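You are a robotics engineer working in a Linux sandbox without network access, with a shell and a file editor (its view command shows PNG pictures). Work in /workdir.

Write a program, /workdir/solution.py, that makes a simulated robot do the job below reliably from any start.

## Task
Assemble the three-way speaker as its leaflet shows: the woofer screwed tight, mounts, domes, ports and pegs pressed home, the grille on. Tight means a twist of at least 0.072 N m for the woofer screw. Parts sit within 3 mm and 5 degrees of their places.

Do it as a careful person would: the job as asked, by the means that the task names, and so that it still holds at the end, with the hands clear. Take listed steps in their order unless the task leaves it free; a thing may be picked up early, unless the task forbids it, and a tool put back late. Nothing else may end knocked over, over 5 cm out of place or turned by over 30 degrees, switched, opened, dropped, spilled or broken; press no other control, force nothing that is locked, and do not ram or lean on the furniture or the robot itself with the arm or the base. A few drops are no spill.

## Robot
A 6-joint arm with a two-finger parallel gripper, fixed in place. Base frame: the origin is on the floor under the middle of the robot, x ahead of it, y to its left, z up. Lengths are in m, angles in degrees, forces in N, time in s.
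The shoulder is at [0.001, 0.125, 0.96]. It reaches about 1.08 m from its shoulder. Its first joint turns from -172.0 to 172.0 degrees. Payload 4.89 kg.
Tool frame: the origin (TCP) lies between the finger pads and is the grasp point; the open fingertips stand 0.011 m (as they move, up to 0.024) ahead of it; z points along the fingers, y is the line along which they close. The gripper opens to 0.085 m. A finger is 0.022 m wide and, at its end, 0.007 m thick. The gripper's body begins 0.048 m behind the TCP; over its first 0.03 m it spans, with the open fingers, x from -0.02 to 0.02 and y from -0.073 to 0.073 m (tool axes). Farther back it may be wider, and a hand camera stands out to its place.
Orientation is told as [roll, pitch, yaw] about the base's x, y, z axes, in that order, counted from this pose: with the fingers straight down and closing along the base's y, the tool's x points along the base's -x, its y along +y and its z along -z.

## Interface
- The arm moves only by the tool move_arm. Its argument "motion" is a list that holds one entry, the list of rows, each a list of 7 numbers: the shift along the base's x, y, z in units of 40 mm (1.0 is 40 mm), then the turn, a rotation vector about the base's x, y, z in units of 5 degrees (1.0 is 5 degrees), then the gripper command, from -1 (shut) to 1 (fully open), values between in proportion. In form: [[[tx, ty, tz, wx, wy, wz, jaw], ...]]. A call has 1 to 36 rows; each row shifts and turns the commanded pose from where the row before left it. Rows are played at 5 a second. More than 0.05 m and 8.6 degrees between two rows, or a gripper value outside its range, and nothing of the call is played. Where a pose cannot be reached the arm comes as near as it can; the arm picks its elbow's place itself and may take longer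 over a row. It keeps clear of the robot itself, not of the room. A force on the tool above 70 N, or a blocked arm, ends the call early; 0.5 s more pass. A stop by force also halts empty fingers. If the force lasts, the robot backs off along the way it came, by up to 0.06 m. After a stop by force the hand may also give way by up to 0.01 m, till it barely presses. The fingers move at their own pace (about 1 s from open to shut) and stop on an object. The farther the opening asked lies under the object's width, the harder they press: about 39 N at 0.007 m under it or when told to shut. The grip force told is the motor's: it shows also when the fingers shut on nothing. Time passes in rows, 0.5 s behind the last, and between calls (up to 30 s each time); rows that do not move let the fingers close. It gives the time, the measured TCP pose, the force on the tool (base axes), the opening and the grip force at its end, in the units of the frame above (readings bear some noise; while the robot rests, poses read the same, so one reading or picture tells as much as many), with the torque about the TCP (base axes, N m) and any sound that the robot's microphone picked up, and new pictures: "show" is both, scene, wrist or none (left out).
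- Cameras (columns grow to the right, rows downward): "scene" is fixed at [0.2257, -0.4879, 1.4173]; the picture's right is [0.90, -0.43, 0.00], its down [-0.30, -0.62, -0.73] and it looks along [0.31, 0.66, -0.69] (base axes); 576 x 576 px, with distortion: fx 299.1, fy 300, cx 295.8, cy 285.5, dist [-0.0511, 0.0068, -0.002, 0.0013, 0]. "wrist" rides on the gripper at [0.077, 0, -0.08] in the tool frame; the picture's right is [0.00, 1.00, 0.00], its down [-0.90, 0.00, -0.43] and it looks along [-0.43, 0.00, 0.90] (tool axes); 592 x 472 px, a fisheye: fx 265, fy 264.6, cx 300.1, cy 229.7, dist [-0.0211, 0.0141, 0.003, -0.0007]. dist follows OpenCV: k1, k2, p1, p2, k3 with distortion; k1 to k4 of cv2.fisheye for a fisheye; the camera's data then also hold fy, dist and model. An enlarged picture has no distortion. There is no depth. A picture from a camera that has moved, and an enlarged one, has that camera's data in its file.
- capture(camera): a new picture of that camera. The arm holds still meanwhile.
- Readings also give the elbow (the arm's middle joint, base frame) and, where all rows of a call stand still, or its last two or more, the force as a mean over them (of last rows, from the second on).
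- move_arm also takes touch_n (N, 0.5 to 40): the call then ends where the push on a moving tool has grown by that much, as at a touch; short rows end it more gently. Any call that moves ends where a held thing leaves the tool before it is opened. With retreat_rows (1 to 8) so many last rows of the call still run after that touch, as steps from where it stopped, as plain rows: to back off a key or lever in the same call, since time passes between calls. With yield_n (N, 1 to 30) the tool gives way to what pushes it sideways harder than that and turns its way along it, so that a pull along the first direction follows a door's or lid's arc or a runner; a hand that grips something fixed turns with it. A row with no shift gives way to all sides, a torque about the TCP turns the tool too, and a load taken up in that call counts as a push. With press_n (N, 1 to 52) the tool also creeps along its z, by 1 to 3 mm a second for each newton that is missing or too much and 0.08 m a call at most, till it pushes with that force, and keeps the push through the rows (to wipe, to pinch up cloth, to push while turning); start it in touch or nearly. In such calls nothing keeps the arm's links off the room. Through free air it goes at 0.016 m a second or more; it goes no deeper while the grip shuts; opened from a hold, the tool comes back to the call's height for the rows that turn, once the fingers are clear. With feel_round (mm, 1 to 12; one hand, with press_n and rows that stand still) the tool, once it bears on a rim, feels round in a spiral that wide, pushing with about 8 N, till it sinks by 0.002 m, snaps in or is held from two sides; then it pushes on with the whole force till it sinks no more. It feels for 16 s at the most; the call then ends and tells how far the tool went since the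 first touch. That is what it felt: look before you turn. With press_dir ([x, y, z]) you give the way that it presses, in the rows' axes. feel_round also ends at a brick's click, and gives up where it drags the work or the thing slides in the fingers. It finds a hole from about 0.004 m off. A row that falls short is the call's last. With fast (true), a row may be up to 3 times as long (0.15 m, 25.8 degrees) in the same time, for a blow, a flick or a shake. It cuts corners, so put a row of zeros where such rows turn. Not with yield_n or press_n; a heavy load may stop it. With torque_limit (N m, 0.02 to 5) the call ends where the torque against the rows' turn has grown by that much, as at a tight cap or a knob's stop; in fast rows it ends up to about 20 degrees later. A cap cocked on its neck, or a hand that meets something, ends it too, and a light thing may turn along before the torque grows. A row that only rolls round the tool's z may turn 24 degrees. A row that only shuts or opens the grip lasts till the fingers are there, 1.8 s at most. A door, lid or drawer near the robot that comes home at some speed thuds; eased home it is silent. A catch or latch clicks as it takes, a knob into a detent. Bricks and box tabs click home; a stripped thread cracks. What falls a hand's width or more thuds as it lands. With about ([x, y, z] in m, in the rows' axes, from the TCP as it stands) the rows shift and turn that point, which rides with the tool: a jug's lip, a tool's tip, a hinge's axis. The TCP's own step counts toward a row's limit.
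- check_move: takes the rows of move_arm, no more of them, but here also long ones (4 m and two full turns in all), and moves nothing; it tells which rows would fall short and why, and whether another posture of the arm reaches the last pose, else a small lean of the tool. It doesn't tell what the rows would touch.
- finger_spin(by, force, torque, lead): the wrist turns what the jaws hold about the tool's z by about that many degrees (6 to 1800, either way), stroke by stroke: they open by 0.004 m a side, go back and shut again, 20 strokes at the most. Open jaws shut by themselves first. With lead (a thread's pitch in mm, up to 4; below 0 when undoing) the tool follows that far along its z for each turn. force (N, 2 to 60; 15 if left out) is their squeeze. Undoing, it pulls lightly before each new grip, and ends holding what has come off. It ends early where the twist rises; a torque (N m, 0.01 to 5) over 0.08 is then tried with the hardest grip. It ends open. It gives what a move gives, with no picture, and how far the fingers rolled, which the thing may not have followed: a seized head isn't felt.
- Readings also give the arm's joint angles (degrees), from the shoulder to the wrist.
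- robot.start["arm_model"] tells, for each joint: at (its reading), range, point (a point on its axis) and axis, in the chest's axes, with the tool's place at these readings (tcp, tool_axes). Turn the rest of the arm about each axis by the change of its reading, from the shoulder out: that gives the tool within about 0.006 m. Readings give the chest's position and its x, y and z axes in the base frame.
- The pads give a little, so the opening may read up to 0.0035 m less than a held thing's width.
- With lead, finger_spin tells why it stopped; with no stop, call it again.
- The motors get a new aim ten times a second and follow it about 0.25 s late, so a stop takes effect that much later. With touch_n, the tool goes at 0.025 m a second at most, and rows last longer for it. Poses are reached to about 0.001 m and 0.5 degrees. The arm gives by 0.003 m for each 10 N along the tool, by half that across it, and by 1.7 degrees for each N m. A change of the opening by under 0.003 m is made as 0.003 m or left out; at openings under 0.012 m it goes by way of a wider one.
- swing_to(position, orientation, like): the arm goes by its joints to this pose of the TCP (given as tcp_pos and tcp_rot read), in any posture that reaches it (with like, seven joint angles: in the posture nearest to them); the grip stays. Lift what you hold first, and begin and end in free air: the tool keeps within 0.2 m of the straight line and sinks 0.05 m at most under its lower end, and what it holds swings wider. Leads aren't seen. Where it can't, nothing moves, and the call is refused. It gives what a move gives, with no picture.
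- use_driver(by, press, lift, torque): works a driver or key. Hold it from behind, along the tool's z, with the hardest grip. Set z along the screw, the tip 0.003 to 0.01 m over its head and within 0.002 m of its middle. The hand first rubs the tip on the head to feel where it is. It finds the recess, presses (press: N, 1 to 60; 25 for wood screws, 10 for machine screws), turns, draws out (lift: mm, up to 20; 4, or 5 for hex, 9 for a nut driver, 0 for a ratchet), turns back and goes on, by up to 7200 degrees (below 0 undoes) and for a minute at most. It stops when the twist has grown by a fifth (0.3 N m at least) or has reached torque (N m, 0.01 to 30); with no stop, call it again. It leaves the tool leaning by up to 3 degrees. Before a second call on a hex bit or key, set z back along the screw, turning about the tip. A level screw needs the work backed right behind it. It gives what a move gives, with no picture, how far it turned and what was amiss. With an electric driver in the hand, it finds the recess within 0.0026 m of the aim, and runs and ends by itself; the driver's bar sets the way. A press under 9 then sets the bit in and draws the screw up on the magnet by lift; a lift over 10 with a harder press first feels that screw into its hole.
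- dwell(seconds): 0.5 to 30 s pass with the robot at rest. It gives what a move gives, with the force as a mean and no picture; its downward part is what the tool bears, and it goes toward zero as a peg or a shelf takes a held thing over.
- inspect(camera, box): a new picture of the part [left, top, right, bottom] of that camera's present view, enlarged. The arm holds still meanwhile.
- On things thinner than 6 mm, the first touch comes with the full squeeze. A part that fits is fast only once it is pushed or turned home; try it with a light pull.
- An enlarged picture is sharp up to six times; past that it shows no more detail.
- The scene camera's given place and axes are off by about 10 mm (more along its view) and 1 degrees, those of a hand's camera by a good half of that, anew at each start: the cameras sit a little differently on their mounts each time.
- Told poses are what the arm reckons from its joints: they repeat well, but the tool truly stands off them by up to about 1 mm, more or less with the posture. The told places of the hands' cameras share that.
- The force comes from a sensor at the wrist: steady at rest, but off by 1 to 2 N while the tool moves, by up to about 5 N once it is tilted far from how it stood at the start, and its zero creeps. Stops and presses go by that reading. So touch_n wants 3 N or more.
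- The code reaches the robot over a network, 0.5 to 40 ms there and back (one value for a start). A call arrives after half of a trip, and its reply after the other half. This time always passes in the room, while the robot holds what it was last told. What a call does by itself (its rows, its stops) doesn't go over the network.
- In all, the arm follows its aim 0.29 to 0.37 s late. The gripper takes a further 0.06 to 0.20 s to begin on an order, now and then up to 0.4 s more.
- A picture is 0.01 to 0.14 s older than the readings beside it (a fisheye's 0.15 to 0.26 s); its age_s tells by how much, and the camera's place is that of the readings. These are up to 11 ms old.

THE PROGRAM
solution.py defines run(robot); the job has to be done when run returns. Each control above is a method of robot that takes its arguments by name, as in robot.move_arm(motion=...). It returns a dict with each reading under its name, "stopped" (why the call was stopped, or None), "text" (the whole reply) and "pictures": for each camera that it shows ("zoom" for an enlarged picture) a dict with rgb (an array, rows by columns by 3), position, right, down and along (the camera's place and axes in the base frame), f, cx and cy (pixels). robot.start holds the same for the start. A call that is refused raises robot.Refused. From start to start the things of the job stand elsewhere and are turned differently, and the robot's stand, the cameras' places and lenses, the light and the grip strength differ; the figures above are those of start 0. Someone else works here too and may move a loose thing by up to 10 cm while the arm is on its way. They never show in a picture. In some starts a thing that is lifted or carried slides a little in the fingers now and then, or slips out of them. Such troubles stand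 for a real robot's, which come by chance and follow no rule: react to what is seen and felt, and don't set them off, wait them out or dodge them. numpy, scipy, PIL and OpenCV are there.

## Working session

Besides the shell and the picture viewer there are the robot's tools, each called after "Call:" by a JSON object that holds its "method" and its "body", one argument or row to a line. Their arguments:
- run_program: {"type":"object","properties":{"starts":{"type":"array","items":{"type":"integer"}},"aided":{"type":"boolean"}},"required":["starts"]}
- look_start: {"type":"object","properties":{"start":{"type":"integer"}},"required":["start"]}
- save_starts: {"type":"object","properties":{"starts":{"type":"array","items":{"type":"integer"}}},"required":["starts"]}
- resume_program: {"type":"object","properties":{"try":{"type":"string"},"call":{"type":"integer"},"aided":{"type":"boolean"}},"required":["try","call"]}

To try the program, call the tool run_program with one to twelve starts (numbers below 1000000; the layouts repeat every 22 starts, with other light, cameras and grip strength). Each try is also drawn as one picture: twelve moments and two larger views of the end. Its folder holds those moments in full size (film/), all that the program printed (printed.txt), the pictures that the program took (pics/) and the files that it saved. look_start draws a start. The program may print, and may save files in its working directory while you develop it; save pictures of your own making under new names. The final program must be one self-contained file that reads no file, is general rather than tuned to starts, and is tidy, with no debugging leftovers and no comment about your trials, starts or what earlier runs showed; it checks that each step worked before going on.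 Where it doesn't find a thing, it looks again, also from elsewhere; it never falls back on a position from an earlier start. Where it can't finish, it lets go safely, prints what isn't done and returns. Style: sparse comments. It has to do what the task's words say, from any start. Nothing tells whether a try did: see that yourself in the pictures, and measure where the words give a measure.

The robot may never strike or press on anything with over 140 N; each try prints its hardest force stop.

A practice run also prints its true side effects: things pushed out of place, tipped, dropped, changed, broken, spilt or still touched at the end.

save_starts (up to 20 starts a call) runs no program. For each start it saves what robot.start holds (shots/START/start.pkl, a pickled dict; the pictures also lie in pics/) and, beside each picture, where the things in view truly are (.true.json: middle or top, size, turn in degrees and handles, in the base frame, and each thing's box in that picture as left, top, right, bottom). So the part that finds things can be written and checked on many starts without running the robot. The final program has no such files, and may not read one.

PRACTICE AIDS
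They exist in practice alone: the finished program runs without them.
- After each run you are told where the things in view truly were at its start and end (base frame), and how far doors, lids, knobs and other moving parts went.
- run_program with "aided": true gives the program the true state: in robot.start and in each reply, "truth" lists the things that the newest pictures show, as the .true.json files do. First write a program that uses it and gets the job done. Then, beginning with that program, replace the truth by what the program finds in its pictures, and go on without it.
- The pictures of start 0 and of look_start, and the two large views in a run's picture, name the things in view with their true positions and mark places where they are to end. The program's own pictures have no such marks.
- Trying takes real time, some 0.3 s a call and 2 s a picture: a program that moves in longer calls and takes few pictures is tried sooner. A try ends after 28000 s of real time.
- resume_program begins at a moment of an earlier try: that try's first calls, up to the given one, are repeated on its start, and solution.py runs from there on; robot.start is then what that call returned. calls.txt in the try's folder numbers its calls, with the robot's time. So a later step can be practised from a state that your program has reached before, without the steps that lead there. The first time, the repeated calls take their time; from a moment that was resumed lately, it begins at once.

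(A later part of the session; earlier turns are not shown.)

```bash
cd /workdir; cat src/g_plan.py src/h_drive.py; cat t33.py
```

```text
# ---------------------------------------------------------------- planning

HOVER = 0.06
STEEPEST = 68 * DEGREE
SPINS = np.arange(24) * 15 * DEGREE
PAD_SPOTS = [(0, 11, 0), (0, 7, 0.1), (0, 4.5, 0.3), (0, 3, 0.7)] + [
    (side * (11 - bite), bite, cost) for side in (1, -1) for bite, cost in ((7, 0.15), (4.5, 0.5), (3, 1.0))]


@dataclass(eq=False)
class Grasp:
    G: np.ndarray               # the tool's pose in the thing's frame
    width: float
    opening: float
    cost: float


def pad_on(point, rotation, opening, across=0.0, depth=0.0):
    """The tool pose that has a spot of the pads, counted from the middle of their tips, at this point."""
    return pose(rotation, point - rotation @ vec(across, 0, fingertip(opening) - depth))


def tilted(angle):
    """The hand leaning by this angle; its camera is on the lower side where the angle is positive."""
    return turn(vec(0, -angle, 0)) @ FINGERS_DOWN


def lowest_point(tool, opening):
    points, radii = hand_balls(opening)
    return (apply(tool, points)[..., 2] - radii).min(-1)


def way_out(tools):
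    """The steepest way up that lies in the plane of the pads."""
    closing = tools[..., :3, 1]
    return unit(UP - closing * closing[..., 2:])


def symmetries(shape):
    return spun(np.arange(shape.symmetry) * 2 * math.pi / shape.symmetry if shape.symmetry else SPINS)


@cache
def grasps(kind):
    shape, turned = kind.shape, isinstance(kind.shape, Lathe)
    tilts = np.arange(-21, 22) * 7.5 * DEGREE if turned else np.arange(-7, 8) * 6 * DEGREE
    twirls = SPINS[:6] if shape.symmetry == 4 else [0.0]
    holds = [(height, width, turn(UP * twirl) @ tilted(tilt), 0.3 * (tilt < -0.2))
             for (height, width), tilt, twirl in product(kind.grips, tilts, twirls)]
    if turned and shape.height > shape.width:
        holds += [(shape.height / 2, shape.height, axes(vec(1, 0, 0), vec(0, side, 0)), 1.0) for side in (1, -1)]
    found = []
    for (height, width, rotation, cost), (across, depth, grip_cost), (slack, slack_cost) in product(
            holds, PAD_SPOTS, ((0.011, 0), (0.005, 0.7))):
        G, opening = pad_on(UP * height, rotation, width, across / 1000, depth / 1000), round(width + slack, 4)
        (shut, radii), (spread, _) = hand_balls(width), hand_balls(opening)
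        shut, spread = (shape.distance(apply(G, points)) - radii for points in (shut, spread))
        if spread.min() > 0.0012 and shut.min() > -0.0008:
            found.append(Grasp(G, width, opening, cost + grip_cost + slack_cost))
    return found


class Planner:
    def __init__(self, kinematics, bench):
        self.kinematics, self.bench = kinematics, bench

    def gaps(self, tools, joints, opening, skip=(), load=None, cap=0.01):
        """For each tool pose, how near the hand, its load and the wrist come to anything but the bench top."""
        points, radii = hand_balls(opening)
        if load is not None:
            points, radii = np.vstack([points, load]), np.r_[radii, np.zeros(len(load))]
        points = np.concatenate([apply(tools, points), self.kinematics.balls(joints)], 1)
        radii = np.r_[radii, self.kinematics.BALL_RADII]
        return self.bench.clearance(points, radii, skip, cap), (points[..., 2] - radii).min(1) - self.bench.top

    def prices(self, tools, openings, skip=(), touching=False, rise=HOVER):
        """The cost of working at each tool pose with the fingers at these openings; infinite where it can't be."""
        shape, tools = tools.shape[:-2], tools.reshape(-1, 4, 4)
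        costs = np.full(len(tools), np.inf)
        lean = angle_between(tools[:, :3, 2], -UP)
        joints, ok = self.kinematics.solve(tools)
        ok &= (lean < STEEPEST) & self.kinematics.solve(shifted(tools, rise * way_out(tools)))[1]
        floor = -0.0003 if touching else 0.001
        ok[ok] = lowest_point(tools[ok], min(openings)) > self.bench.top + floor
        costs[ok] = (0.5 * (lean / (45 * DEGREE)) ** 2 + 0.6 * ramp(joints[:, 2], 35 * DEGREE, 14 * DEGREE)
                     + 2 * np.abs(tools[:, 2, 1]))[ok]
        for opening in sorted(openings, reverse=True):
            for part in np.array_split(np.flatnonzero(ok), ok.sum() // 1500 + 1) if ok.any() else ():
                around, above = self.gaps(tools[part], joints[part], opening, skip, cap=0.006)
                ok[part] = (around > 0.0004) & (above > floor)
                costs[part] += 0.6 * ramp(around, 0.006, 0.0004) + 0.2 * ramp(above, 0.003, 0.001) * (not touching)
        return np.where(ok, costs, np.inf).reshape(shape)

    def table(self, options, poses, thing, rise=HOVER):
        """Prices for each of these grasps with the thing at each of these poses."""
        costs = np.full((len(options), len(poses)), np.inf)
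        for openings in {(grasp.width, grasp.opening) for grasp in options}:
            rows = [k for k, grasp in enumerate(options) if (grasp.width, grasp.opening) == openings]
            tools = poses @ np.array([options[k].G for k in rows])[:, None]
            costs[rows] = self.prices(tools, openings, [thing], thing.kind is SCREW, rise)
        return costs

    def effort(self, A, tools):
        travel = np.abs(self.kinematics.solve(tools)[0] - self.kinematics.solve(A)[0])
        return 0.08 * travel.max(-1) + 0.02 * travel.sum(-1)

    def picks(self, thing, here):
        """(grasp, cost, the thing's pose as the grasp has it) for every way of taking a thing, cheapest first."""
        options, T = grasps(thing.kind), thing.T
        if thing.lying:
            T = pose(axes(T[:3, 2], -UP), T[:3, 3])
        poses = T @ symmetries(thing.kind.shape)
        costs = self.table(options, poses, thing) + self.effort(here, poses @ np.array([g.G for g in options])[:, None])
        found = [(grasp, row.min() + grasp.cost, poses[row.argmin()]) for grasp, row in zip(options, costs)]
        return sorted((entry for entry in found if np.isfinite(entry[1])), key=second)

    def seatings(self, kind, seat):
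        """The poses in which a part may be let go over its seat, and the cost of each."""
        poses = [self.bench.cabinet.T @ pose(position=seat + UP * rise) @ symmetries(kind.shape) for rise in kind.release]
        return np.concatenate(poses), np.repeat(0.8 * np.arange(len(poses)), len(poses[0]))

    def transfer(self, thing, picks, targets, target_costs):
        """The cheapest (pick, cost, target) that takes a thing to one of the target poses, or None."""
        best = None
        for first in range(0, len(picks), 40):
            batch = picks[first:first + 40]
            if best and batch[0][1] > best[1]:
                break
            costs = self.table([pick[0] for pick in batch], targets, thing, thing.kind.travel + 0.02) + target_costs
            for (grasp, cost, start), row in zip(batch, costs):
                if np.isfinite(row.min()):
                    row = row + cost + self.effort(start @ grasp.G, targets @ grasp.G)
                    if not best or row.min() < best[1]:
                        best = (grasp, cost, start), row.min(), targets[row.argmin()]
        return best

    def parking(self, thing, count=6):
        """Free places on the bench, within easy reach and not far from the thing."""
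        bench, radius = self.bench, thing.kind.shape.radius
        spots = bench.spots(0.02, radius + 0.02)
        room = bench.clearance(spots[:, None] + UP * 0.012, radius, [thing], cap=0.08)
        costs = (-25 * room + 2 * norm(spots - thing.centre) + 3 * norm(spots - bench.cabinet.centre)
                 + 4 * np.abs(norm(level(spots - bench.base)) - 0.66))
        costs[(room < 0.012) | (norm(level(spots - thing.centre)) < 0.03)] = np.inf
        while count and np.isfinite(costs.min()):
            spot, count = spots[costs.argmin()], count - 1
            costs[norm(spots - spot) < 0.07] = np.inf
            yield spot

    def restings(self, kind, spot):
        """Poses in which a part can be put down at a spot, its top toward the robot first."""
        toward = azimuth(self.bench.base - spot)
        for rest in kind.rests[:1 if kind.rests[0][2, 2] < 0.7 else 2]:
            rest = shifted(rest, -level(apply(rest, kind.shape.middle)))
            for yaw in (0, 45, -45, 90, -90) if kind.shape.symmetry or rest[2, 2] < 0.7 else (0,):
                yield spun(toward + yaw * DEGREE, spot + UP * 0.0005) @ rest

    def relay(self, thing, picks, seat=None):
        """A transfer to a free place from which the thing can be taken to its seat."""
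        for spot in self.parking(thing) if picks else ():
            for T in self.restings(thing.kind, spot):
                poses = T @ symmetries(thing.kind.shape)
                plan = self.transfer(thing, picks[:40], poses, np.zeros(len(poses)))
                if plan and (seat is None or self.allows(thing, T, seat)):
                    return plan
        return None

    def allows(self, thing, T, seat):
        """Whether the thing could be taken to its seat if it stood at T."""
        before, thing.T = thing.T, T
        picks = self.picks(thing, shifted(pose(FINGERS_DOWN, T[:3, 3]), UP * HOVER))
        plan = self.transfer(thing, picks, *self.seatings(thing.kind, seat))
        thing.T = before
        return plan is not None

    def viewpoint(self, target, distance, here, opening, skip=(), load=None, unlike=None):
        """A tool pose from which the camera has a clear view of the target."""
        rays = np.array([UP * math.cos(tilt) + heading(bearing) * math.sin(tilt)
                         for tilt, bearing in product(vec(8, 22, 36, 50) * DEGREE, SPINS[::2])])
        sight = target + rays[:, None] * np.linspace(0.03, distance, 14)[:, None]
        costs = 1.5 * angle_between(rays, UP) + 3 * (self.bench.clearance(sight, 0.004, skip) < 0)
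        if unlike is not None:
            costs += 2.5 * ramp(angle_between(rays, unlike - target), 35 * DEGREE, 15 * DEGREE)
        cameras = pose(axes(-rays[:, None], heading(SPINS[::2])), (target + rays * distance)[:, None])
        tools = (cameras @ inverse(CAMERA_MOUNT)).reshape(-1, 4, 4)
        joints, ok = self.kinematics.solve(tools)
        ok &= np.minimum(*self.gaps(tools, joints, opening, skip, load, cap=0.03)) > 0.02
        costs = np.where(ok, np.repeat(costs, cameras.shape[1]) + 2 * self.effort(here, tools), np.inf)
        if not ok.any():
            raise Trouble("no place to look from")
        return tools[costs.argmin()]

    def route(self, A, B, opening, skip=(), load=None, upright=None):
        """The tool's poses, row by row, on a free way from A to B; `upright` is a tool axis to keep near plumb."""
        def raised(T, height, pull):
            return shifted(T, UP * max(height - T[2, 3], 0) + pull * unit(level(self.bench.base - T[:3, 3])))

        def least_gaps(tools):
            return np.minimum(*self.gaps(tools, self.kinematics.solve(tools)[0], opening, skip, load, cap=0.035))

        heights = self.bench.top + vec(0.1, 0.14, 0.18, 0.23, 0.29, 0.36, 0.44)
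        ways = [[A, B]] + [[A, raised(A, h, 0), raised(B, h, 0), B] for h in heights]
        ways += [[A, raised(A, min(h, A[2, 3] + 0.04), 0), raised(A, h, pull), raised(B, h, pull),
                  raised(B, min(h, B[2, 3] + 0.04), 0), B] for pull, h in product((0.06, 0.14, 0.25), heights)]
        ends, judged = least_gaps(np.array([A, B])), []
        for way in ways:
            path = self.kinematics.path(way)
            if path is None:
                continue
            gaps = least_gaps(path)
            away = [norm(path[:, :3, 3] - T[:3, 3]) + 0.1 * gap(path, T)[1] for T in (A, B)]
            near_ends = np.minimum(*(end - 0.3 * abs(end) - 0.001 + 0.2 * run for end, run in zip(ends, away)))
            margin = np.where(gaps >= near_ends, 0.03, gaps).min()
            if upright is not None and angle_between(path[:, :3, :3] @ upright, UP).max() > 25 * DEGREE:
                margin = min(margin, 0.006)
            if margin > 0.022:
                return path
            judged.append((path, margin))
        path, margin = max(judged, key=second, default=(None, 0))
        if margin < 0.004:
            raise Trouble("no free way")
        return path

    def bearing(self, frames, opening, here, skip=()):
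        """The tool pose in which the fingertips bear on the origin of one of these level frames."""
        G = np.array([pad_on(np.zeros(3), tilted(tilt), opening, np.sign(tilt) * PAD_WIDTH / 2)
                      for tilt in vec(0, 12, -12, 22, -22, 32, -32, 42, -42) * DEGREE])
        tools = (frames @ G[:, None]).reshape(-1, 4, 4)
        costs = (self.prices(shifted(tools, UP * 0.003), [opening], skip, rise=0.035) + self.effort(here, tools)
                 + 3 * angle_between(tools[:, :3, 2], -UP))
        if not np.isfinite(costs.min()):
            raise Trouble("the fingertips cannot be brought to bear")
        return tools[costs.argmin()]

    def stroke(self, screw, foot, opening):
        """The tool pose from which a screw can be turned the farthest clockwise, and by how much."""
        yaws, options = -np.arange(48) * 7.5 * DEGREE, []
        for tilt in vec(0, 8, -8, 14, -14, 19, -19, 23, -23) * DEGREE:
            G = pose(tilted(tilt))
            tools = spun(yaws, foot + UP * (0.0006 - lowest_point(G, opening))) @ G
            free = np.isfinite(self.prices(shifted(tools, UP * 0.002), [opening], [screw], rise=0.025))
            runs = [np.argmin(np.r_[np.roll(free, -first), False]) for first in range(len(free))]
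            sweep = (max(runs) - 1) * 7.5 * DEGREE
            options.append(((tools[np.argmax(runs)], sweep), min(sweep, 2.0) - 2.5 * abs(tilt) - 9 * (sweep < 0.5)))
        (tool, sweep), _ = max(options, key=second)
        if sweep < 0.5:
            raise Trouble("the screw cannot be reached to turn it")
        return tool, sweep


# ---------------------------------------------------------------- driving the arm

def straight(A, B, step=0.045):
    shift, angle = gap(A, B)
    count = max(math.ceil(max(shift / step, angle / (8 * DEGREE))), 1)
    return list(between(A, B, np.arange(1, count + 1) / count))


class Arm:
    def __init__(self, robot):
        self.robot, self.kinematics = robot, Kinematics(robot.start)
        self.lens, self.opening = Lens(mat_tint([robot.start["pictures"]["wrist"]])), MAX_OPENING
        self.biases = [np.zeros(3)]
        self.read(robot.start)
        self.fisheye = self.view(robot.start["pictures"]["wrist"])

    def read(self, reply):
        self.reply, self.width = reply, round(float(np.clip(reply["grip_width"], 0, MAX_OPENING)), 4)
        rotation = Rotation.from_euler("xyz", reply["tcp_rot"], degrees=True).as_matrix() @ FINGERS_DOWN
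        self.T = pose(rotation, reply["tcp_pos"] + np.median(self.biases[-25:], 0))

    def view(self, picture):
        view = View(picture, self.lens)
        hide_hand(view, self.width)
        self.T = view.told @ inverse(CAMERA_MOUNT)
        self.biases.append(self.T[:3, 3] - self.reply["tcp_pos"])
        DEBUG.keep(picture, self)
        return view

    def wide(self):
        return self.view(self.robot.capture(camera="wrist")["pictures"]["wrist"])

    def zoom(self, point, radius):
        self.fisheye.told = self.T @ CAMERA_MOUNT
        rim = self.fisheye.project(point + radius * heading(np.arange(4) * math.pi / 2) @ self.fisheye.told[:3, :3].T)
        size = vec(*self.fisheye.clear.shape[::-1]) - 1
        low = np.clip(rim.min(0), 0, size - 40)
        box = np.r_[low, np.clip(rim.max(0), low + 40, size)]
        return self.view(self.robot.inspect(camera="wrist", box=box.round().astype(int).tolist())["pictures"]["zoom"])

    def move(self, poses, origin=None, openings=None, **guards):
        """Plays a row for each pose, from the measured pose unless told otherwise; gives the reason for a stop."""
        chain = np.array([self.T if origin is None else origin, *poses])
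        turns = rotvec_of(chain[1:, :3, :3] @ np.swapaxes(chain[:-1, :3, :3], 1, 2))
        jaws = 2 * np.array(openings or [self.opening] * len(poses)) / MAX_OPENING - 1
        rows = np.column_stack([np.diff(chain[:, :3, 3], axis=0) / 0.04, turns / (5 * DEGREE), jaws.clip(-1, 1)])
        for first in range(0, len(rows), 36):
            self.read(self.robot.move_arm(motion=[rows[first:first + 36].round(5).tolist()], **guards))
            DEBUG.move(self, chain, guards)
            if self.reply["stopped"]:
                break
        return self.reply["stopped"]

    def glide(self, poses):
        """Moves through free air and comes to rest."""
        stop = self.move([*poses, poses[-1]])
        if stop or gap(self.T, poses[-1])[0] > 0.006:
            raise Trouble(stop or "the arm fell short")

    def shift(self, offset):
        self.glide(straight(self.T, shifted(self.T, offset)))

    def lower(self, B, force, way=UP, gently=0.006):
        """Lines up with B and comes down to it along `way`; gives the distance left where it meets something."""
        height = max((self.T[:3, 3] - B[:3, 3]) @ way, 0.001)
        above, near = (shifted(B, way * rise) for rise in (height, min(height, gently)))
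        poses = straight(self.T, above) + straight(above, near, 0.02) + straight(near, B, 0.0015)
        stop = self.move([*poses, B], touch_n=force)
        return max((self.T[:3, 3] - B[:3, 3]) @ way, 1e-6) if stop else 0.0

    def push(self, force):
        """Presses straight down; tells whether something snapped home."""
        self.move([self.T] * 7, press_n=force, press_dir=[0, 0, -1])
        return "snap" in str(self.reply.get("heard"))

    def grip(self, opening):
        if abs(opening - self.opening) > 0.001:
            self.opening = opening
            self.move([self.T])
import lib
from lib import *
DEBUG.g=vars(lib)
verbose='-v' in sys.argv
for s in [int(a) for a in sys.argv[1:] if a!='-v']:
    b,kin=load_bench(s); P=Planner(kin,b); t0=time.time(); out=[]; rows=0
    here=pose(FINGERS_DOWN,b.cabinet.centre-.15*unit(level(b.cabinet.centre))+UP*.25)
    def go(B,opening,thing=None,G=None):
        global here,rows
        load=None if thing is None else apply(inverse(G),thing.kind.shape.skin[::len(thing.kind.shape.skin)//300+1])
        try: rows+=len(P.route(here,B,opening,[thing] if thing else (),load,G[2,:3] if thing and thing.kind.shape.symmetry else None))
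        except Trouble: out.append(f'NOROUTE {kind.name} {"carry" if thing else "empty"}')
        here=B
    for kind in PARTS:
        seated=[]
        for seat in np.array(kind.seats)/1000:
            for rep in range(3):
                opts=[]
                for t in b.loose(kind):
                    picks=P.picks(t,here); plan=P.transfer(t,picks,*P.seatings(kind,seat))
                    opts.append(((plan[1] if plan else 20 if picks else 40)-200*(t.centre[2]-b.top),t,picks,plan))
                _,t,picks,plan=min(opts,key=lambda e:e[0]); direct=plan is not None
                plan=plan or P.relay(t,picks,seat)
                if not plan: out.append(f'FAIL {kind.name} picks {len(picks)} at {t.centre.round(3)}'); t.T=b.cabinet.T@pose(position=seat); break
                if verbose or plan[1]>4 or not direct: out.append(f'{kind.name} {"" if direct else "RELAY"} '+DEBUG.plan(plan))
                (g,_,start),_,end=plan; t.T=start
                go(shifted(start@g.G,HOVER*way_out(start@g.G)),g.opening)
                go(shifted(end@g.G,UP*((b.cabinet.T[2,3]+seat[2]+kind.travel-end[2,3]+.018) if direct else .03)),g.width,t,g.G)
                t.T=end
                if direct: break
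            t.seat=seat; t.T=b.cabinet.T@pose(position=seat+UP*(.0045 if kind is SCREW else 0)); seated.append(t)
            here=shifted(here,UP*.02)
            if kind.straddle:
                try:
                    T=P.bearing(t.T@pose(position=UP*kind.straddle[0])@symmetries(kind.shape),kind.straddle[1],here,[t]); go(shifted(T,UP*.025),kind.straddle[1])
                    lean=angle_between(T[:3,2],-UP)/DEGREE
                    if lean>1: out.append(f'press {kind.name} lean {lean:.0f}')
                except Trouble: out.append(f'FAIL press {kind.name}')
        if kind is SCREW:
            w=[]
            for t in seated:
                try:
                    T,sweep=P.stroke(t,apply(b.cabinet.T,t.seat+UP*.016),.016); go(shifted(T,UP*.025),.016); w.append(f'{angle_between(T[:3,2],-UP)/DEGREE:.0f}/{sweep/DEGREE:.0f}')
                except Trouble: w.append('FAIL')
            out.append('strokes '+' '.join(w))
    print(f'== {s}: rows {rows} cpu {time.time()-t0:.0f}',*out,sep='\n   ',flush=True)
```

```bash
cd /workdir; sed -n 1,300p src/i_job.py
```

```text
# ---------------------------------------------------------------- looking over the bench

class Survey:
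    """The first look round, from above everything that can stand on the bench."""
    HEADROOM = 0.285
    # The camera's place (outward, leftward, above the cabinet) and the side of the hand that it is turned to.
    STATIONS = [(-0.06, 0, 0.34, -40), (-0.08, -0.17, 0.32, -100), (-0.1, 0, 0.42, 180), (-0.22, 0, 0.32, 180),
                (-0.08, 0.17, 0.32, 100), (-0.06, 0, 0.34, 40)]

    def __init__(self, arm):
        self.arm, self.base = arm, arm.kinematics.base
        self.ceiling, self.wides, self.zooms = max(arm.T[2, 3], 1.05), [], []

    def visit(self, target, offset, side):
        arm, inward = self.arm, unit(level(self.base - target))
        for back in np.arange(0, 0.4, 0.02):
            eye = target + offset + back * inward
            tool = pose(axes(target - eye, heading(side - math.pi / 2)), eye) @ inverse(CAMERA_MOUNT)
            start, tool = (shifted(T, UP * max(self.ceiling - lowest_point(T, MAX_OPENING), 0)) for T in (arm.T, tool))
            path = arm.kinematics.path([arm.T, start, tool]) if arm.kinematics.solve(tool)[1] else None
            if path is not None:
                arm.glide(path)
                return True
        return False

    def record(self, target, offset, side):
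        if self.visit(target, offset, side):
            self.wides.append(self.arm.wide())
            self.zooms.append(self.arm.zoom(target, 0.175))

    def find_cabinet(self):
        T, ahead = find_cabinet([self.arm.fisheye]), azimuth(self.arm.T[:3, 3] - self.base)
        for bearing in ahead + vec(0, 30, -30, 60, -60, 90, -90, 15, -15) * DEGREE:
            way = heading(bearing)
            if T is None and self.visit(self.base + 0.8 * way - 0.2 * UP, 0.5 * UP - 0.28 * way, bearing + math.pi):
                view = self.arm.wide()
                self.arm.lens.tint = mat_tint([{"rgb": view.rgb}])
                T = find_cabinet([view])
        if T is None:
            raise Trouble("the cabinet was not found")
        return T

    def run(self):
        T = self.find_cabinet()
        self.ceiling = T[2, 3] + self.HEADROOM
        top = apply(T, UP * CABINET.shape.height)
        ahead = azimuth(top - self.base)
        for out, left, up, side in self.STATIONS:
            self.record(top, turn(UP * ahead) @ vec(out, left, up), ahead + side * DEGREE)
        self.arm.lens.tint = mat_tint([{"rgb": view.rgb} for view in self.wides])
        T = calibrate(self.zooms + self.wides, CABINET.shape, T, 0.012)
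        bench = Bench(Thing(CABINET, T), self.base, self.wides)
        for tile in bench.tiles():
            way, far = unit(level(tile - self.base)), norm(level(tile - self.base)) > 0.8
            self.record(tile, UP * 0.43 if far else UP * 0.41 - 0.06 * way, azimuth(way) + (35 if far else 180) * DEGREE)
        views = self.zooms + self.wides
        bench = Bench(Thing(CABINET, calibrate(views, CABINET.shape, T, 0.003)), self.base, self.wides)
        bench.detect([GRILLE, *BLOCKS], views)
        bench.detect(PARTS, views)
        bench.carve(views)
        return bench, views


# ---------------------------------------------------------------- the job

class Job:
    ATTEMPTS = 6

    def __init__(self, robot):
        self.arm = Arm(robot)
        self.bench = self.planner = None
        self.held = self.grasp = self.G = None
        self.last_seen = []

    # Getting about and looking

    def cargo(self):
        """The things to leave out of clearance checks, and the points of what is held in the tool's frame."""
        if not self.held:
            return (), None
        skin = self.held.kind.shape.skin
        return [self.held], apply(inverse(self.G), skin[::len(skin) // 300 + 1])

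    def travel(self, B, opening=None):
        arm = self.arm
        opening = arm.opening if opening is None else opening
        arm.grip(min(opening, arm.opening))
        upright = self.G[2, :3] if self.held and self.held.kind.shape.symmetry else None
        arm.glide(self.planner.route(arm.T, B, round(arm.width, 3), *self.cargo(), upright))
        arm.grip(opening)

    def face(self, target, distance, opening=None, unlike=None):
        """Brings the camera to where it has a clear view of the target."""
        width = round(self.arm.width, 3) if opening is None else opening
        self.travel(self.planner.viewpoint(target, distance, self.arm.T, width, *self.cargo(), unlike), opening)

    def survey(self):
        self.bench, views = Survey(self.arm).run()
        self.planner = Planner(self.arm.kinematics, self.bench)
        DEBUG("survey", [(t.kind.name, t.centre) for t in self.bench.things], self.arm.lens.correction[:3, 3])
        self.gauge_height(views)

    def gauge_height(self, views):
        """Touches the cabinet's top, and brings the camera into agreement with the fingertips."""
        arm, bench, opening = self.arm, self.bench, 0.02
        spots = apply(bench.cabinet.T, [(0.015, y, CABINET.shape.height) for y in (0.056, -0.056)])
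        tool = self.planner.bearing(spun(SPINS, spots[:, None]).reshape(-1, 4, 4), opening, arm.T)
        self.travel(shifted(tool, UP * 0.05), opening)
        views = [*views, arm.wide(), arm.zoom(bench.cabinet.centre + UP * 0.038, 0.13)]
        left = arm.lower(shifted(tool, -UP * 0.005), 4, gently=0.01)
        height = lowest_point(arm.T, opening) - CABINET.shape.height
        arm.shift(UP * 0.05)
        if left and abs(height - bench.top) < 0.005:
            T = calibrate(views, CABINET.shape, bench.cabinet.T, 0.003, height)
            DEBUG("height", height - bench.top, arm.lens.correction[:3, 3], rotvec_of(arm.lens.correction[:3, :3]), arm.lens.gain)
            for thing in bench.things:
                thing.T, thing.views = shifted(thing.T, UP * (height - bench.top)), []
            bench.cabinet.T, bench.top = T, height

    def search(self, kind):
        """Looks for a part where it was last seen, then over the whole bench."""
        bench = self.bench
        for target in self.last_seen[::-1] + sorted(bench.tiles(), key=lambda tile: norm(tile - bench.cabinet.centre)):
            target = level(target) + UP * (bench.board_under(target[None])[0] + 0.01)
            for distance in (0.3, 0.4):
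                try:
                    self.face(target, distance + 0.1 * (kind is GRILLE), MAX_OPENING)
                    break
                except Trouble:
                    continue
            views = [self.arm.zoom(target, 0.15), self.arm.wide()]
            for rest in range(len(kind.rests)):
                bench.detect([kind], views, rest)
                if bench.loose(kind):
                    bench.unclutter(bench.loose(kind))
                    return
        bench.refuted.clear()
        raise Trouble(f"no loose {kind.name} was found")

    def forget(self, thing):
        self.bench.things.remove(thing)
        self.last_seen = [*self.last_seen[-1:], thing.centre]

    def examine(self, thing, earlier=()):
        """Corrects the pose of a loose thing from where the camera is."""
        radius = thing.kind.shape.radius
        views = [self.arm.wide() if thing.kind is GRILLE else self.arm.zoom(thing.centre, 1.5 * radius + 0.012), *earlier]
        T, quality = self.bench.refit(thing, views, 0.002, min(0.08, 0.004 / radius), afresh=True)
        DEBUG.fit("examine", thing, T, quality, views)
        if quality < (0.3 if thing.kind is SCREW else 0.42):
            self.bench.refuted.append((thing.kind, thing.centre))
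            self.forget(thing)
            raise Trouble(f"the {thing.kind.name} is not where it was")
        thing.T = T

    def register(self, views, anchor=None):
        """Corrects the cabinet's pose from close pictures of it, or of a part that is seated in it."""
        bench, anchor = self.bench, anchor or self.bench.cabinet
        covers = [thing for thing in bench.things if thing is not anchor and (thing.seat is not None or thing is self.held)]
        for slide in (0.001, 0.004):
            T, quality = fit(anchor.kind.shape, anchor.T, views, on_plane(slide, 5 * slide, 0.0007), covers)
            DEBUG.fit("register", anchor, T, quality, views)
            if quality > 0.45:
                bench.move_cabinet(T @ inverse(anchor.T) @ bench.cabinet.T)
                return
        self.refind_cabinet()
        raise Trouble("the cabinet was not where it had been")

    def refind_cabinet(self):
        bench = self.bench
        self.arm.shift(UP * 0.04)
        self.face(bench.cabinet.centre + UP * 0.04, 0.34)
        view, before, fits = self.arm.wide(), bench.cabinet.T, []
        seen = sorted(sightings(CABINET, 0, view, lambda spots: np.full(spots.shape[:-1], bench.top)), key=second)
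        for T in [before] + [T @ spun(half_turn) for T, _ in seen[-3:] for half_turn in (0, math.pi)]:
            bench.move_cabinet(T)
            covers = [thing for thing in bench.things if thing.seat is not None or thing is self.held]
            fits.append(fit(CABINET.shape, T, [view], on_plane(0.008, 0.05, 0.001), covers))
        T, quality = max(fits, key=second)
        bench.move_cabinet(T if quality > 0.5 else before)

    def regauge(self, views):
        """Finds how the held thing sits in the fingers."""
        thing, tool = self.held, self.arm.T
        shape, closing = thing.kind.shape, tool[:3, 1]
        thing.T = tool @ inverse(self.G)
        ray, grip = unit(thing.centre - views[0].eye), apply(thing.T, UP * thing.kind.grips[0][0])
        across = unit(np.cross(closing, ray))
        for slide, swing in ((0.001, 0.04), (0.004, 0.22)):
            depth = slide * (0.15 if shape.width < 0.02 else 1)
            twists = freedoms([across * slide, ray * depth, closing * 0.0004], [closing * swing, across * 0.02, ray * 0.02])
            T, quality = fit(shape, thing.T, views, twists, self.bench.neighbours(thing), grip)
            DEBUG.fit("regauge", thing, T, quality, views)
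            if quality > (0.3 if thing.kind is SCREW else 0.45):
                thing.T, self.G = T, inverse(T) @ tool
                return
        self.park()
        raise Trouble(f"the {thing.kind.name} was not made out in the fingers")

    def study(self, kind, seat):
        """Close pictures of a seat, which correct the poses of the cabinet and of what is held."""
        mouth = apply(self.bench.cabinet.T, seat + UP * kind.travel)
        views = [self.arm.wide() if kind is GRILLE else self.arm.zoom(mouth + UP * 0.01, 0.1)]
        if kind.shape.width < 0.02:
            views.insert(0, self.arm.zoom(mouth + UP * (0.008 + kind.shape.height / 3), 0.025 + kind.shape.height / 2))
        if self.held:
            self.regauge(views)
        self.register(views, self.bench.seated(WOOFER)[0] if kind is SCREW else None)
        return views

    def sight(self, thing):
        """Looks at a part in its hole; gives how far it stands above its seat, or None if it is not there."""
        kind, bench = thing.kind, self.bench
        views = self.study(kind, thing.seat)
        twists = on_plane(0.0006, 0.01, 0.003, np.eye(3)[:2] * min(0.03, 0.001 / kind.shape.radius))
        T, quality = fit(kind.shape, thing.T, views, twists, bench.neighbours(thing))
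        offset = apply(inverse(bench.cabinet.T), T[:3, 3]) - thing.seat
        DEBUG.fit("sight", thing, T, quality, views, offset * 1000)
        if quality < (0.3 if kind is SCREW else 0.42) or norm(offset[:2]) > 0.0025 or offset[2] > kind.travel - 0.001:
            return None
        thing.T = T
        return offset[2]

    def confirm(self, thing):
        rise = self.sight(thing)
        if rise is None:
            self.face(thing.centre + UP * thing.kind.shape.height / 2, 0.12 + thing.kind.shape.radius, unlike=self.eye)
            rise = self.sight(thing)
        if rise is None:
            self.forget(thing)
            raise Trouble(f"the {thing.kind.name} is not in its place")
        return rise

    @property
    def eye(self):
        return (self.arm.T @ CAMERA_MOUNT)[:3, 3]

    # Taking and putting down

    def pick(self, thing, make_plan):
        """Takes a thing with the grasp of the plan that `make_plan` gives for it; gives that plan."""
        arm, earlier = self.arm, []
        if self.bench.perched(thing):
            self.face(thing.centre, 0.2, unlike=thing.centre + UP)
            earlier = [arm.zoom(thing.centre, 0.05)]
            self.examine(thing)
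        for _ in range(3):
            plan = make_plan(thing)
            (grasp, _, thing.T), before = plan[0], plan[0][2]
            self.travel(shifted(before @ grasp.G, HOVER * way_out(before @ grasp.G)), grasp.opening)
            self.examine(thing, earlier)
            shift, angle = gap(before, thing.T)
            if shift < 0.004 and angle < 0.12:
                break
        else:
            raise Trouble(f"the {thing.kind.name} does not lie still")
        tool = thing.T @ grasp.G
        way, air = way_out(tool), lowest_point(tool, grasp.opening) - self.bench.top
        to_bench = thing.kind is SCREW and air < 0.001
        left = arm.lower(shifted(tool, -UP * 0.0015 * to_bench), 4, way)
        if left > 0.0035:
            arm.shift(way * 0.03)
            raise Trouble(f"the fingers met something over the {thing.kind.name}")
        miss = tool[:3, :3].T @ (arm.T[:3, 3] - tool[:3, 3] if not (to_bench and left) else
                                 level(arm.T[:3, 3] - tool[:3, 3]) - UP * air)
        arm.grip(0.0)
        DEBUG("grip", thing.kind.name, "width", arm.width, "miss", miss * 1000, "left", left * 1000, "air", air * 1000)
        if abs(arm.width - grasp.width) > 0.0036:
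            arm.grip(grasp.opening)
            arm.shift(way * HOVER)
            raise Trouble(f"the {thing.kind.name} was not gripped")
        self.held, self.grasp, self.G = thing, grasp, grasp.G @ pose(position=miss * (1, 0, 1))
        arm.shift(way * HOVER)
        return plan

    def release(self, rise):
        arm, thing = self.arm, self.held
        thing.T, self.held = arm.T @ inverse(self.G), None
        arm.grip(self.grasp.opening)
        arm.shift(way_out(arm.T) * rise)

    def put_down(self, T):
        thing, tool = self.held, T @ self.G
        self.travel(shifted(tool, way_out(tool) * 0.03))
        self.arm.lower(shifted(tool, -UP * 0.002), 4, way_out(tool))
        self.release(0.05)
        thing.T = T

    def park(self):
        thing = self.held
        plan = self.planner.relay(thing, [(Grasp(self.G, self.grasp.width, self.grasp.opening, 0), 0, thing.T)])
        plan = plan or self.planner.relay(thing, [(self.grasp, 0, thing.T)])
        if not plan:
            raise Trouble(f"there is no place to put the {thing.kind.name} down")
        self.put_down(plan[2])

    def fetch(self, kind, seat):
        """Takes a part so that it can be put into its seat, by way of a better place where need be."""
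```

```bash
cd /workdir; sed -n 300,530p src/i_job.py
```

```text
        """Takes a part so that it can be put into its seat, by way of a better place where need be."""
        bench, planner, direct = self.bench, self.planner, False

        def make_plan(thing):
            nonlocal direct
            picks = planner.picks(thing, self.arm.T)
            plan = planner.transfer(thing, picks, *planner.seatings(kind, seat))
            direct = plan is not None
            plan = plan or planner.relay(thing, picks, seat)
            if not plan:
                raise Trouble(f"the {kind.name} cannot be taken where it is")
            DEBUG("plan", kind.name, "direct", direct, DEBUG.plan(plan))
            return plan

        for _ in range(2):
            if not bench.loose(kind):
                self.search(kind)
            plan = self.pick(self.choose(kind, seat), make_plan)
            if direct:
                return
            self.put_down(plan[2])
        raise Trouble(f"the {kind.name} cannot be brought to its place")

    def choose(self, kind, seat):
        """The loose part that is easiest to bring to this seat; those that may roll go first."""
        def rank(thing):
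            picks = self.planner.picks(thing, self.arm.T)
            plan = self.planner.transfer(thing, picks, *self.planner.seatings(kind, seat))
            return (plan[1] if plan else 20 if picks else 40) - 200 * (thing.centre[2] - self.bench.top)

        loose = self.bench.loose(kind)
        return min(loose, key=rank) if len(loose) > 1 else loose[0]

    # Fitting

    def insert(self, seat):
        """Puts the held part into its hole and lets go."""
        arm, bench, thing = self.arm, self.bench, self.held
        kind = thing.kind
        plan = self.planner.transfer(thing, [(self.grasp, 0, thing.T)], *self.planner.seatings(kind, seat))
        if not plan:
            self.park()
            raise Trouble(f"the {kind.name} has to be taken anew")
        goal = inverse(bench.cabinet.T) @ plan[2]
        mouth = seat[2] + kind.travel - goal[2, 3]
        if kind is SCREW:
            holes = apply(inverse(bench.cabinet.T) @ bench.seated(WOOFER)[0].T, Woofer.HOLES)
            goal = shifted(goal, 0.6 * level(min(holes - seat, key=norm)))

        def tool(rise):
            return shifted(bench.cabinet.T @ goal, UP * rise) @ self.G

        self.travel(tool(mouth + 0.018))
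        for attempt in range(5):
            self.study(kind, seat)
            shift, angle = gap(self.G, self.grasp.G)
            if angle > 0.15 or shift > 0.006:
                self.grasp = Grasp(self.G, self.grasp.width, self.grasp.opening, 0)
                raise Trouble(f"the {kind.name} slid in the fingers")
            if attempt == 0:
                arm.glide(straight(arm.T, tool(mouth + 0.004)))
                self.study(kind, seat)
            if kind is WOOFER and arm.lower(tool(0.002), 6) == 0:
                self.study(kind, seat)
                arm.shift(UP * 0.002)
            left = arm.lower(tool(-0.001 * (kind.release == (0.0,))), 6, gently=mouth + 0.002 if mouth < 0.012 else 0.006)
            DEBUG("insert", kind.name, "left", left * 1000, "of", mouth * 1000, "off", (arm.T - tool(0))[:3, 3] * 1000, arm.reply["ft_force"])
            if mouth - left > (0.0055 if kind is SCREW else 0.003):
                self.release(0.025 + kind.shape.height / 3)
                thing.seat = seat
                return thing
            self.learn_from_rim(kind, seat)
            arm.shift(UP * (mouth - left + 0.004))
        self.park()
        raise Trouble(f"the {kind.name} does not go into its hole")

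    def learn_from_rim(self, kind, seat):
        """A small part that stands on the rim of its hole has its tip at the rim's height."""
        ray = unit(self.held.centre - self.study(kind, seat)[0].eye)
        error = self.held.T[2, 3] - apply(self.bench.cabinet.T, seat + UP * kind.travel)[2]
        DEBUG("rim", error * 1000, (apply(inverse(self.bench.cabinet.T), self.held.T[:3, 3]) - seat) * 1000)
        if kind.shape.width < 0.02 and abs(error) < 0.002:
            self.G = inverse(shifted(self.held.T, -ray * (error + 0.0003) / min(ray[2], -0.4))) @ self.arm.T

    def press(self, thing):
        arm, bench, kind = self.arm, self.bench, thing.kind
        height, opening = kind.straddle
        frames = bench.cabinet.T @ pose(position=thing.seat + UP * height) @ symmetries(kind.shape)
        rise = max(apply(inverse(bench.cabinet.T), thing.T[:3, 3])[2] - thing.seat[2], 0)
        goal = inverse(bench.cabinet.T) @ self.planner.bearing(frames, opening, arm.T, [thing])
        hover = rise + kind.shape.height - height + 0.012
        for force in (36, 48):
            self.travel(shifted(bench.cabinet.T @ goal, UP * hover), opening)
            self.study(kind, thing.seat)
            arm.lower(shifted(bench.cabinet.T @ goal, UP * rise), 6, gently=0.003)
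            snapped = arm.push(force if kind is not GRILLE else 15)
            DEBUG("press", kind.name, "snap", snapped, "off", (arm.T - bench.cabinet.T @ goal)[:3, 3] * 1000, arm.width, arm.reply["ft_force"])
            arm.move(straight(arm.T, shifted(arm.T, UP * (hover + 0.015))))
            thing.T = shifted(thing.T, -UP * rise)
            rise = 0.0 if snapped else self.confirm(thing)
            if rise < 0.0007:
                return
        raise Trouble(f"the {kind.name} does not go home")

    def tighten(self, screw):
        arm, bench, opening = self.arm, self.bench, 0.016

        def foot():
            return apply(bench.cabinet.T, screw.seat + UP * SCREW.travel)

        start, sweep = self.planner.stroke(screw, foot(), opening)
        start = shifted(start, -foot())
        self.travel(shifted(start, foot() + UP * 0.025), opening)
        DEBUG("tighten: rise", self.confirm(screw) * 1000, "sweep", sweep / DEGREE, "lean", angle_between(start[:3, 2], -UP) / DEGREE)
        self.travel(shifted(start, foot() + UP * 0.025), opening)
        start = shifted(start, foot())
        if arm.lower(start, 4) > 0.002:
            arm.shift(UP * 0.025)
            raise Trouble("the fingers met something over the screw")
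        start = arm.T
        angle = total = 0.0

        def stroke(end, step, limit):
            """Takes a new grip and turns; tells whether the twist grew to the limit."""
            nonlocal angle, total
            back = np.linspace(angle, 0, math.ceil(angle / (23 * DEGREE)) + 1)
            forth = np.linspace(0, end, math.ceil(end / step) + 1)
            poses = swivelled(start, turn(np.multiply.outer(-np.r_[back, 0, forth], UP)), start[:3, 3])
            arm.opening = 0.0
            stop = arm.move(poses, poses[0], [opening] * (len(back) + 1) + [0.0] * len(forth), torque_limit=limit, fast=True)
            turned = -azimuth((arm.T[:3, :3] @ start[:3, :3].T)[:, 0])
            angle = end if not stop else (turned + 0.1) % (2 * math.pi) - 0.1
            angle, total = max(angle, 0.0), total + angle
            DEBUG("stroke", round(angle / DEGREE), stop and stop[:60], arm.width, arm.reply["moment"], arm.reply["ft_force"], arm.reply.get("heard"))
            return "torque" in str(stop)

        tight = False
        while not tight and total < 8 * 2 * math.pi:
            tight = stroke(sweep, 23 * DEGREE, 0.075) and stroke(min(sweep, 40 * DEGREE), 4 * DEGREE, 0.082)
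            if abs(arm.width - SCREW.shape.width) > 0.003:
                break
        arm.grip(opening)
        arm.shift(UP * 0.025)
        screw.T = bench.cabinet.T @ pose(position=screw.seat + UP * 0.001)
        if self.confirm(screw) > 0.001 or not tight:
            raise Trouble("the screw is not tight")

    def align_woofer(self, woofer):
        """Makes sure that the screws can pass through the woofer's frame into their holes."""
        holes = apply(inverse(self.bench.cabinet.T) @ woofer.T, Woofer.HOLES)[:, :2]
        worst = max(norm(holes - vec(*hole) / 1000).min() for hole in SCREW_HOLES)
        DEBUG("woofer holes", worst * 1000)
        if worst > 0.0009:
            woofer.seat = None
            raise Trouble("the woofer's holes are not over the cabinet's")

    # The steps

    def recover(self):
        arm = self.arm
        if self.held and abs(arm.width - self.grasp.width) > 0.004:
            self.held.T = arm.T @ inverse(self.G)
            self.forget(self.held)
            self.held = None
            arm.grip(self.grasp.opening)

    def persist(self, step, *arguments):
        for attempt in range(self.ATTEMPTS):
            try:
                return step(*arguments)
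            except Trouble as trouble:
                print(f"{trouble}; trying again" if attempt + 1 < self.ATTEMPTS else trouble)
                self.recover()
        raise Trouble("giving up")

    def place(self, kind, seat):
        """Sees to it that a part stands in this seat's hole; gives that part."""
        thing = next((thing for thing in self.bench.seated(kind) if thing.seat is seat), None)
        if not thing:
            if not self.held:
                self.fetch(kind, seat)
            thing = self.insert(seat)
            thing.T = self.bench.cabinet.T @ pose(position=seat + UP * (0.0045 if kind is SCREW else 0.002)) @ pose(
                axes(UP, self.bench.cabinet.T[:3, :3].T @ thing.T[:3, 0]))
            self.confirm(thing)
            if kind is WOOFER:
                self.align_woofer(thing)
        return thing

    def steps(self):
        """(what it achieves, action, kind, seat) in the leaflet's order."""
        def screw_down(kind, seat):
            self.tighten(self.place(kind, seat))

        def press_home(kind, seat):
            self.press(self.place(kind, seat))

        stages = [("seated", self.place, WOOFER), ("set in", self.place, SCREW), ("tight", screw_down, SCREW)]
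        stages += [("home", press_home, kind) for kind in (*MOUNTS, *DOMES, PORT, PEG, GRILLE)]
        seats = {kind: list(np.array(kind.seats) / 1000) for kind in PARTS}
        return [(f"{kind.name}{f' {k + 1}' if kind.count > 1 else ''} {state}", action, kind, seat)
                for state, action, kind in stages for k, seat in enumerate(seats[kind])]

    def withdraw(self):
        if self.held:
            self.park()
        if self.planner:
            self.face(self.bench.cabinet.centre, 0.4)


def run(robot):
    job = Job(robot)
    steps = job.steps()
    DEBUG.begin(job)
    try:
        job.persist(job.survey)
        while steps:
            DEBUG("=====", steps[0][0])
            job.persist(*steps[0][1:])
            steps.pop(0)
            DEBUG.checkpoint(job, steps)
        print("The speaker is assembled.")
    except (Trouble, robot.Refused):
        print("Not done:", ", ".join(step[0] for step in steps))
    with suppress(Trouble, robot.Refused):
        job.withdraw()
```

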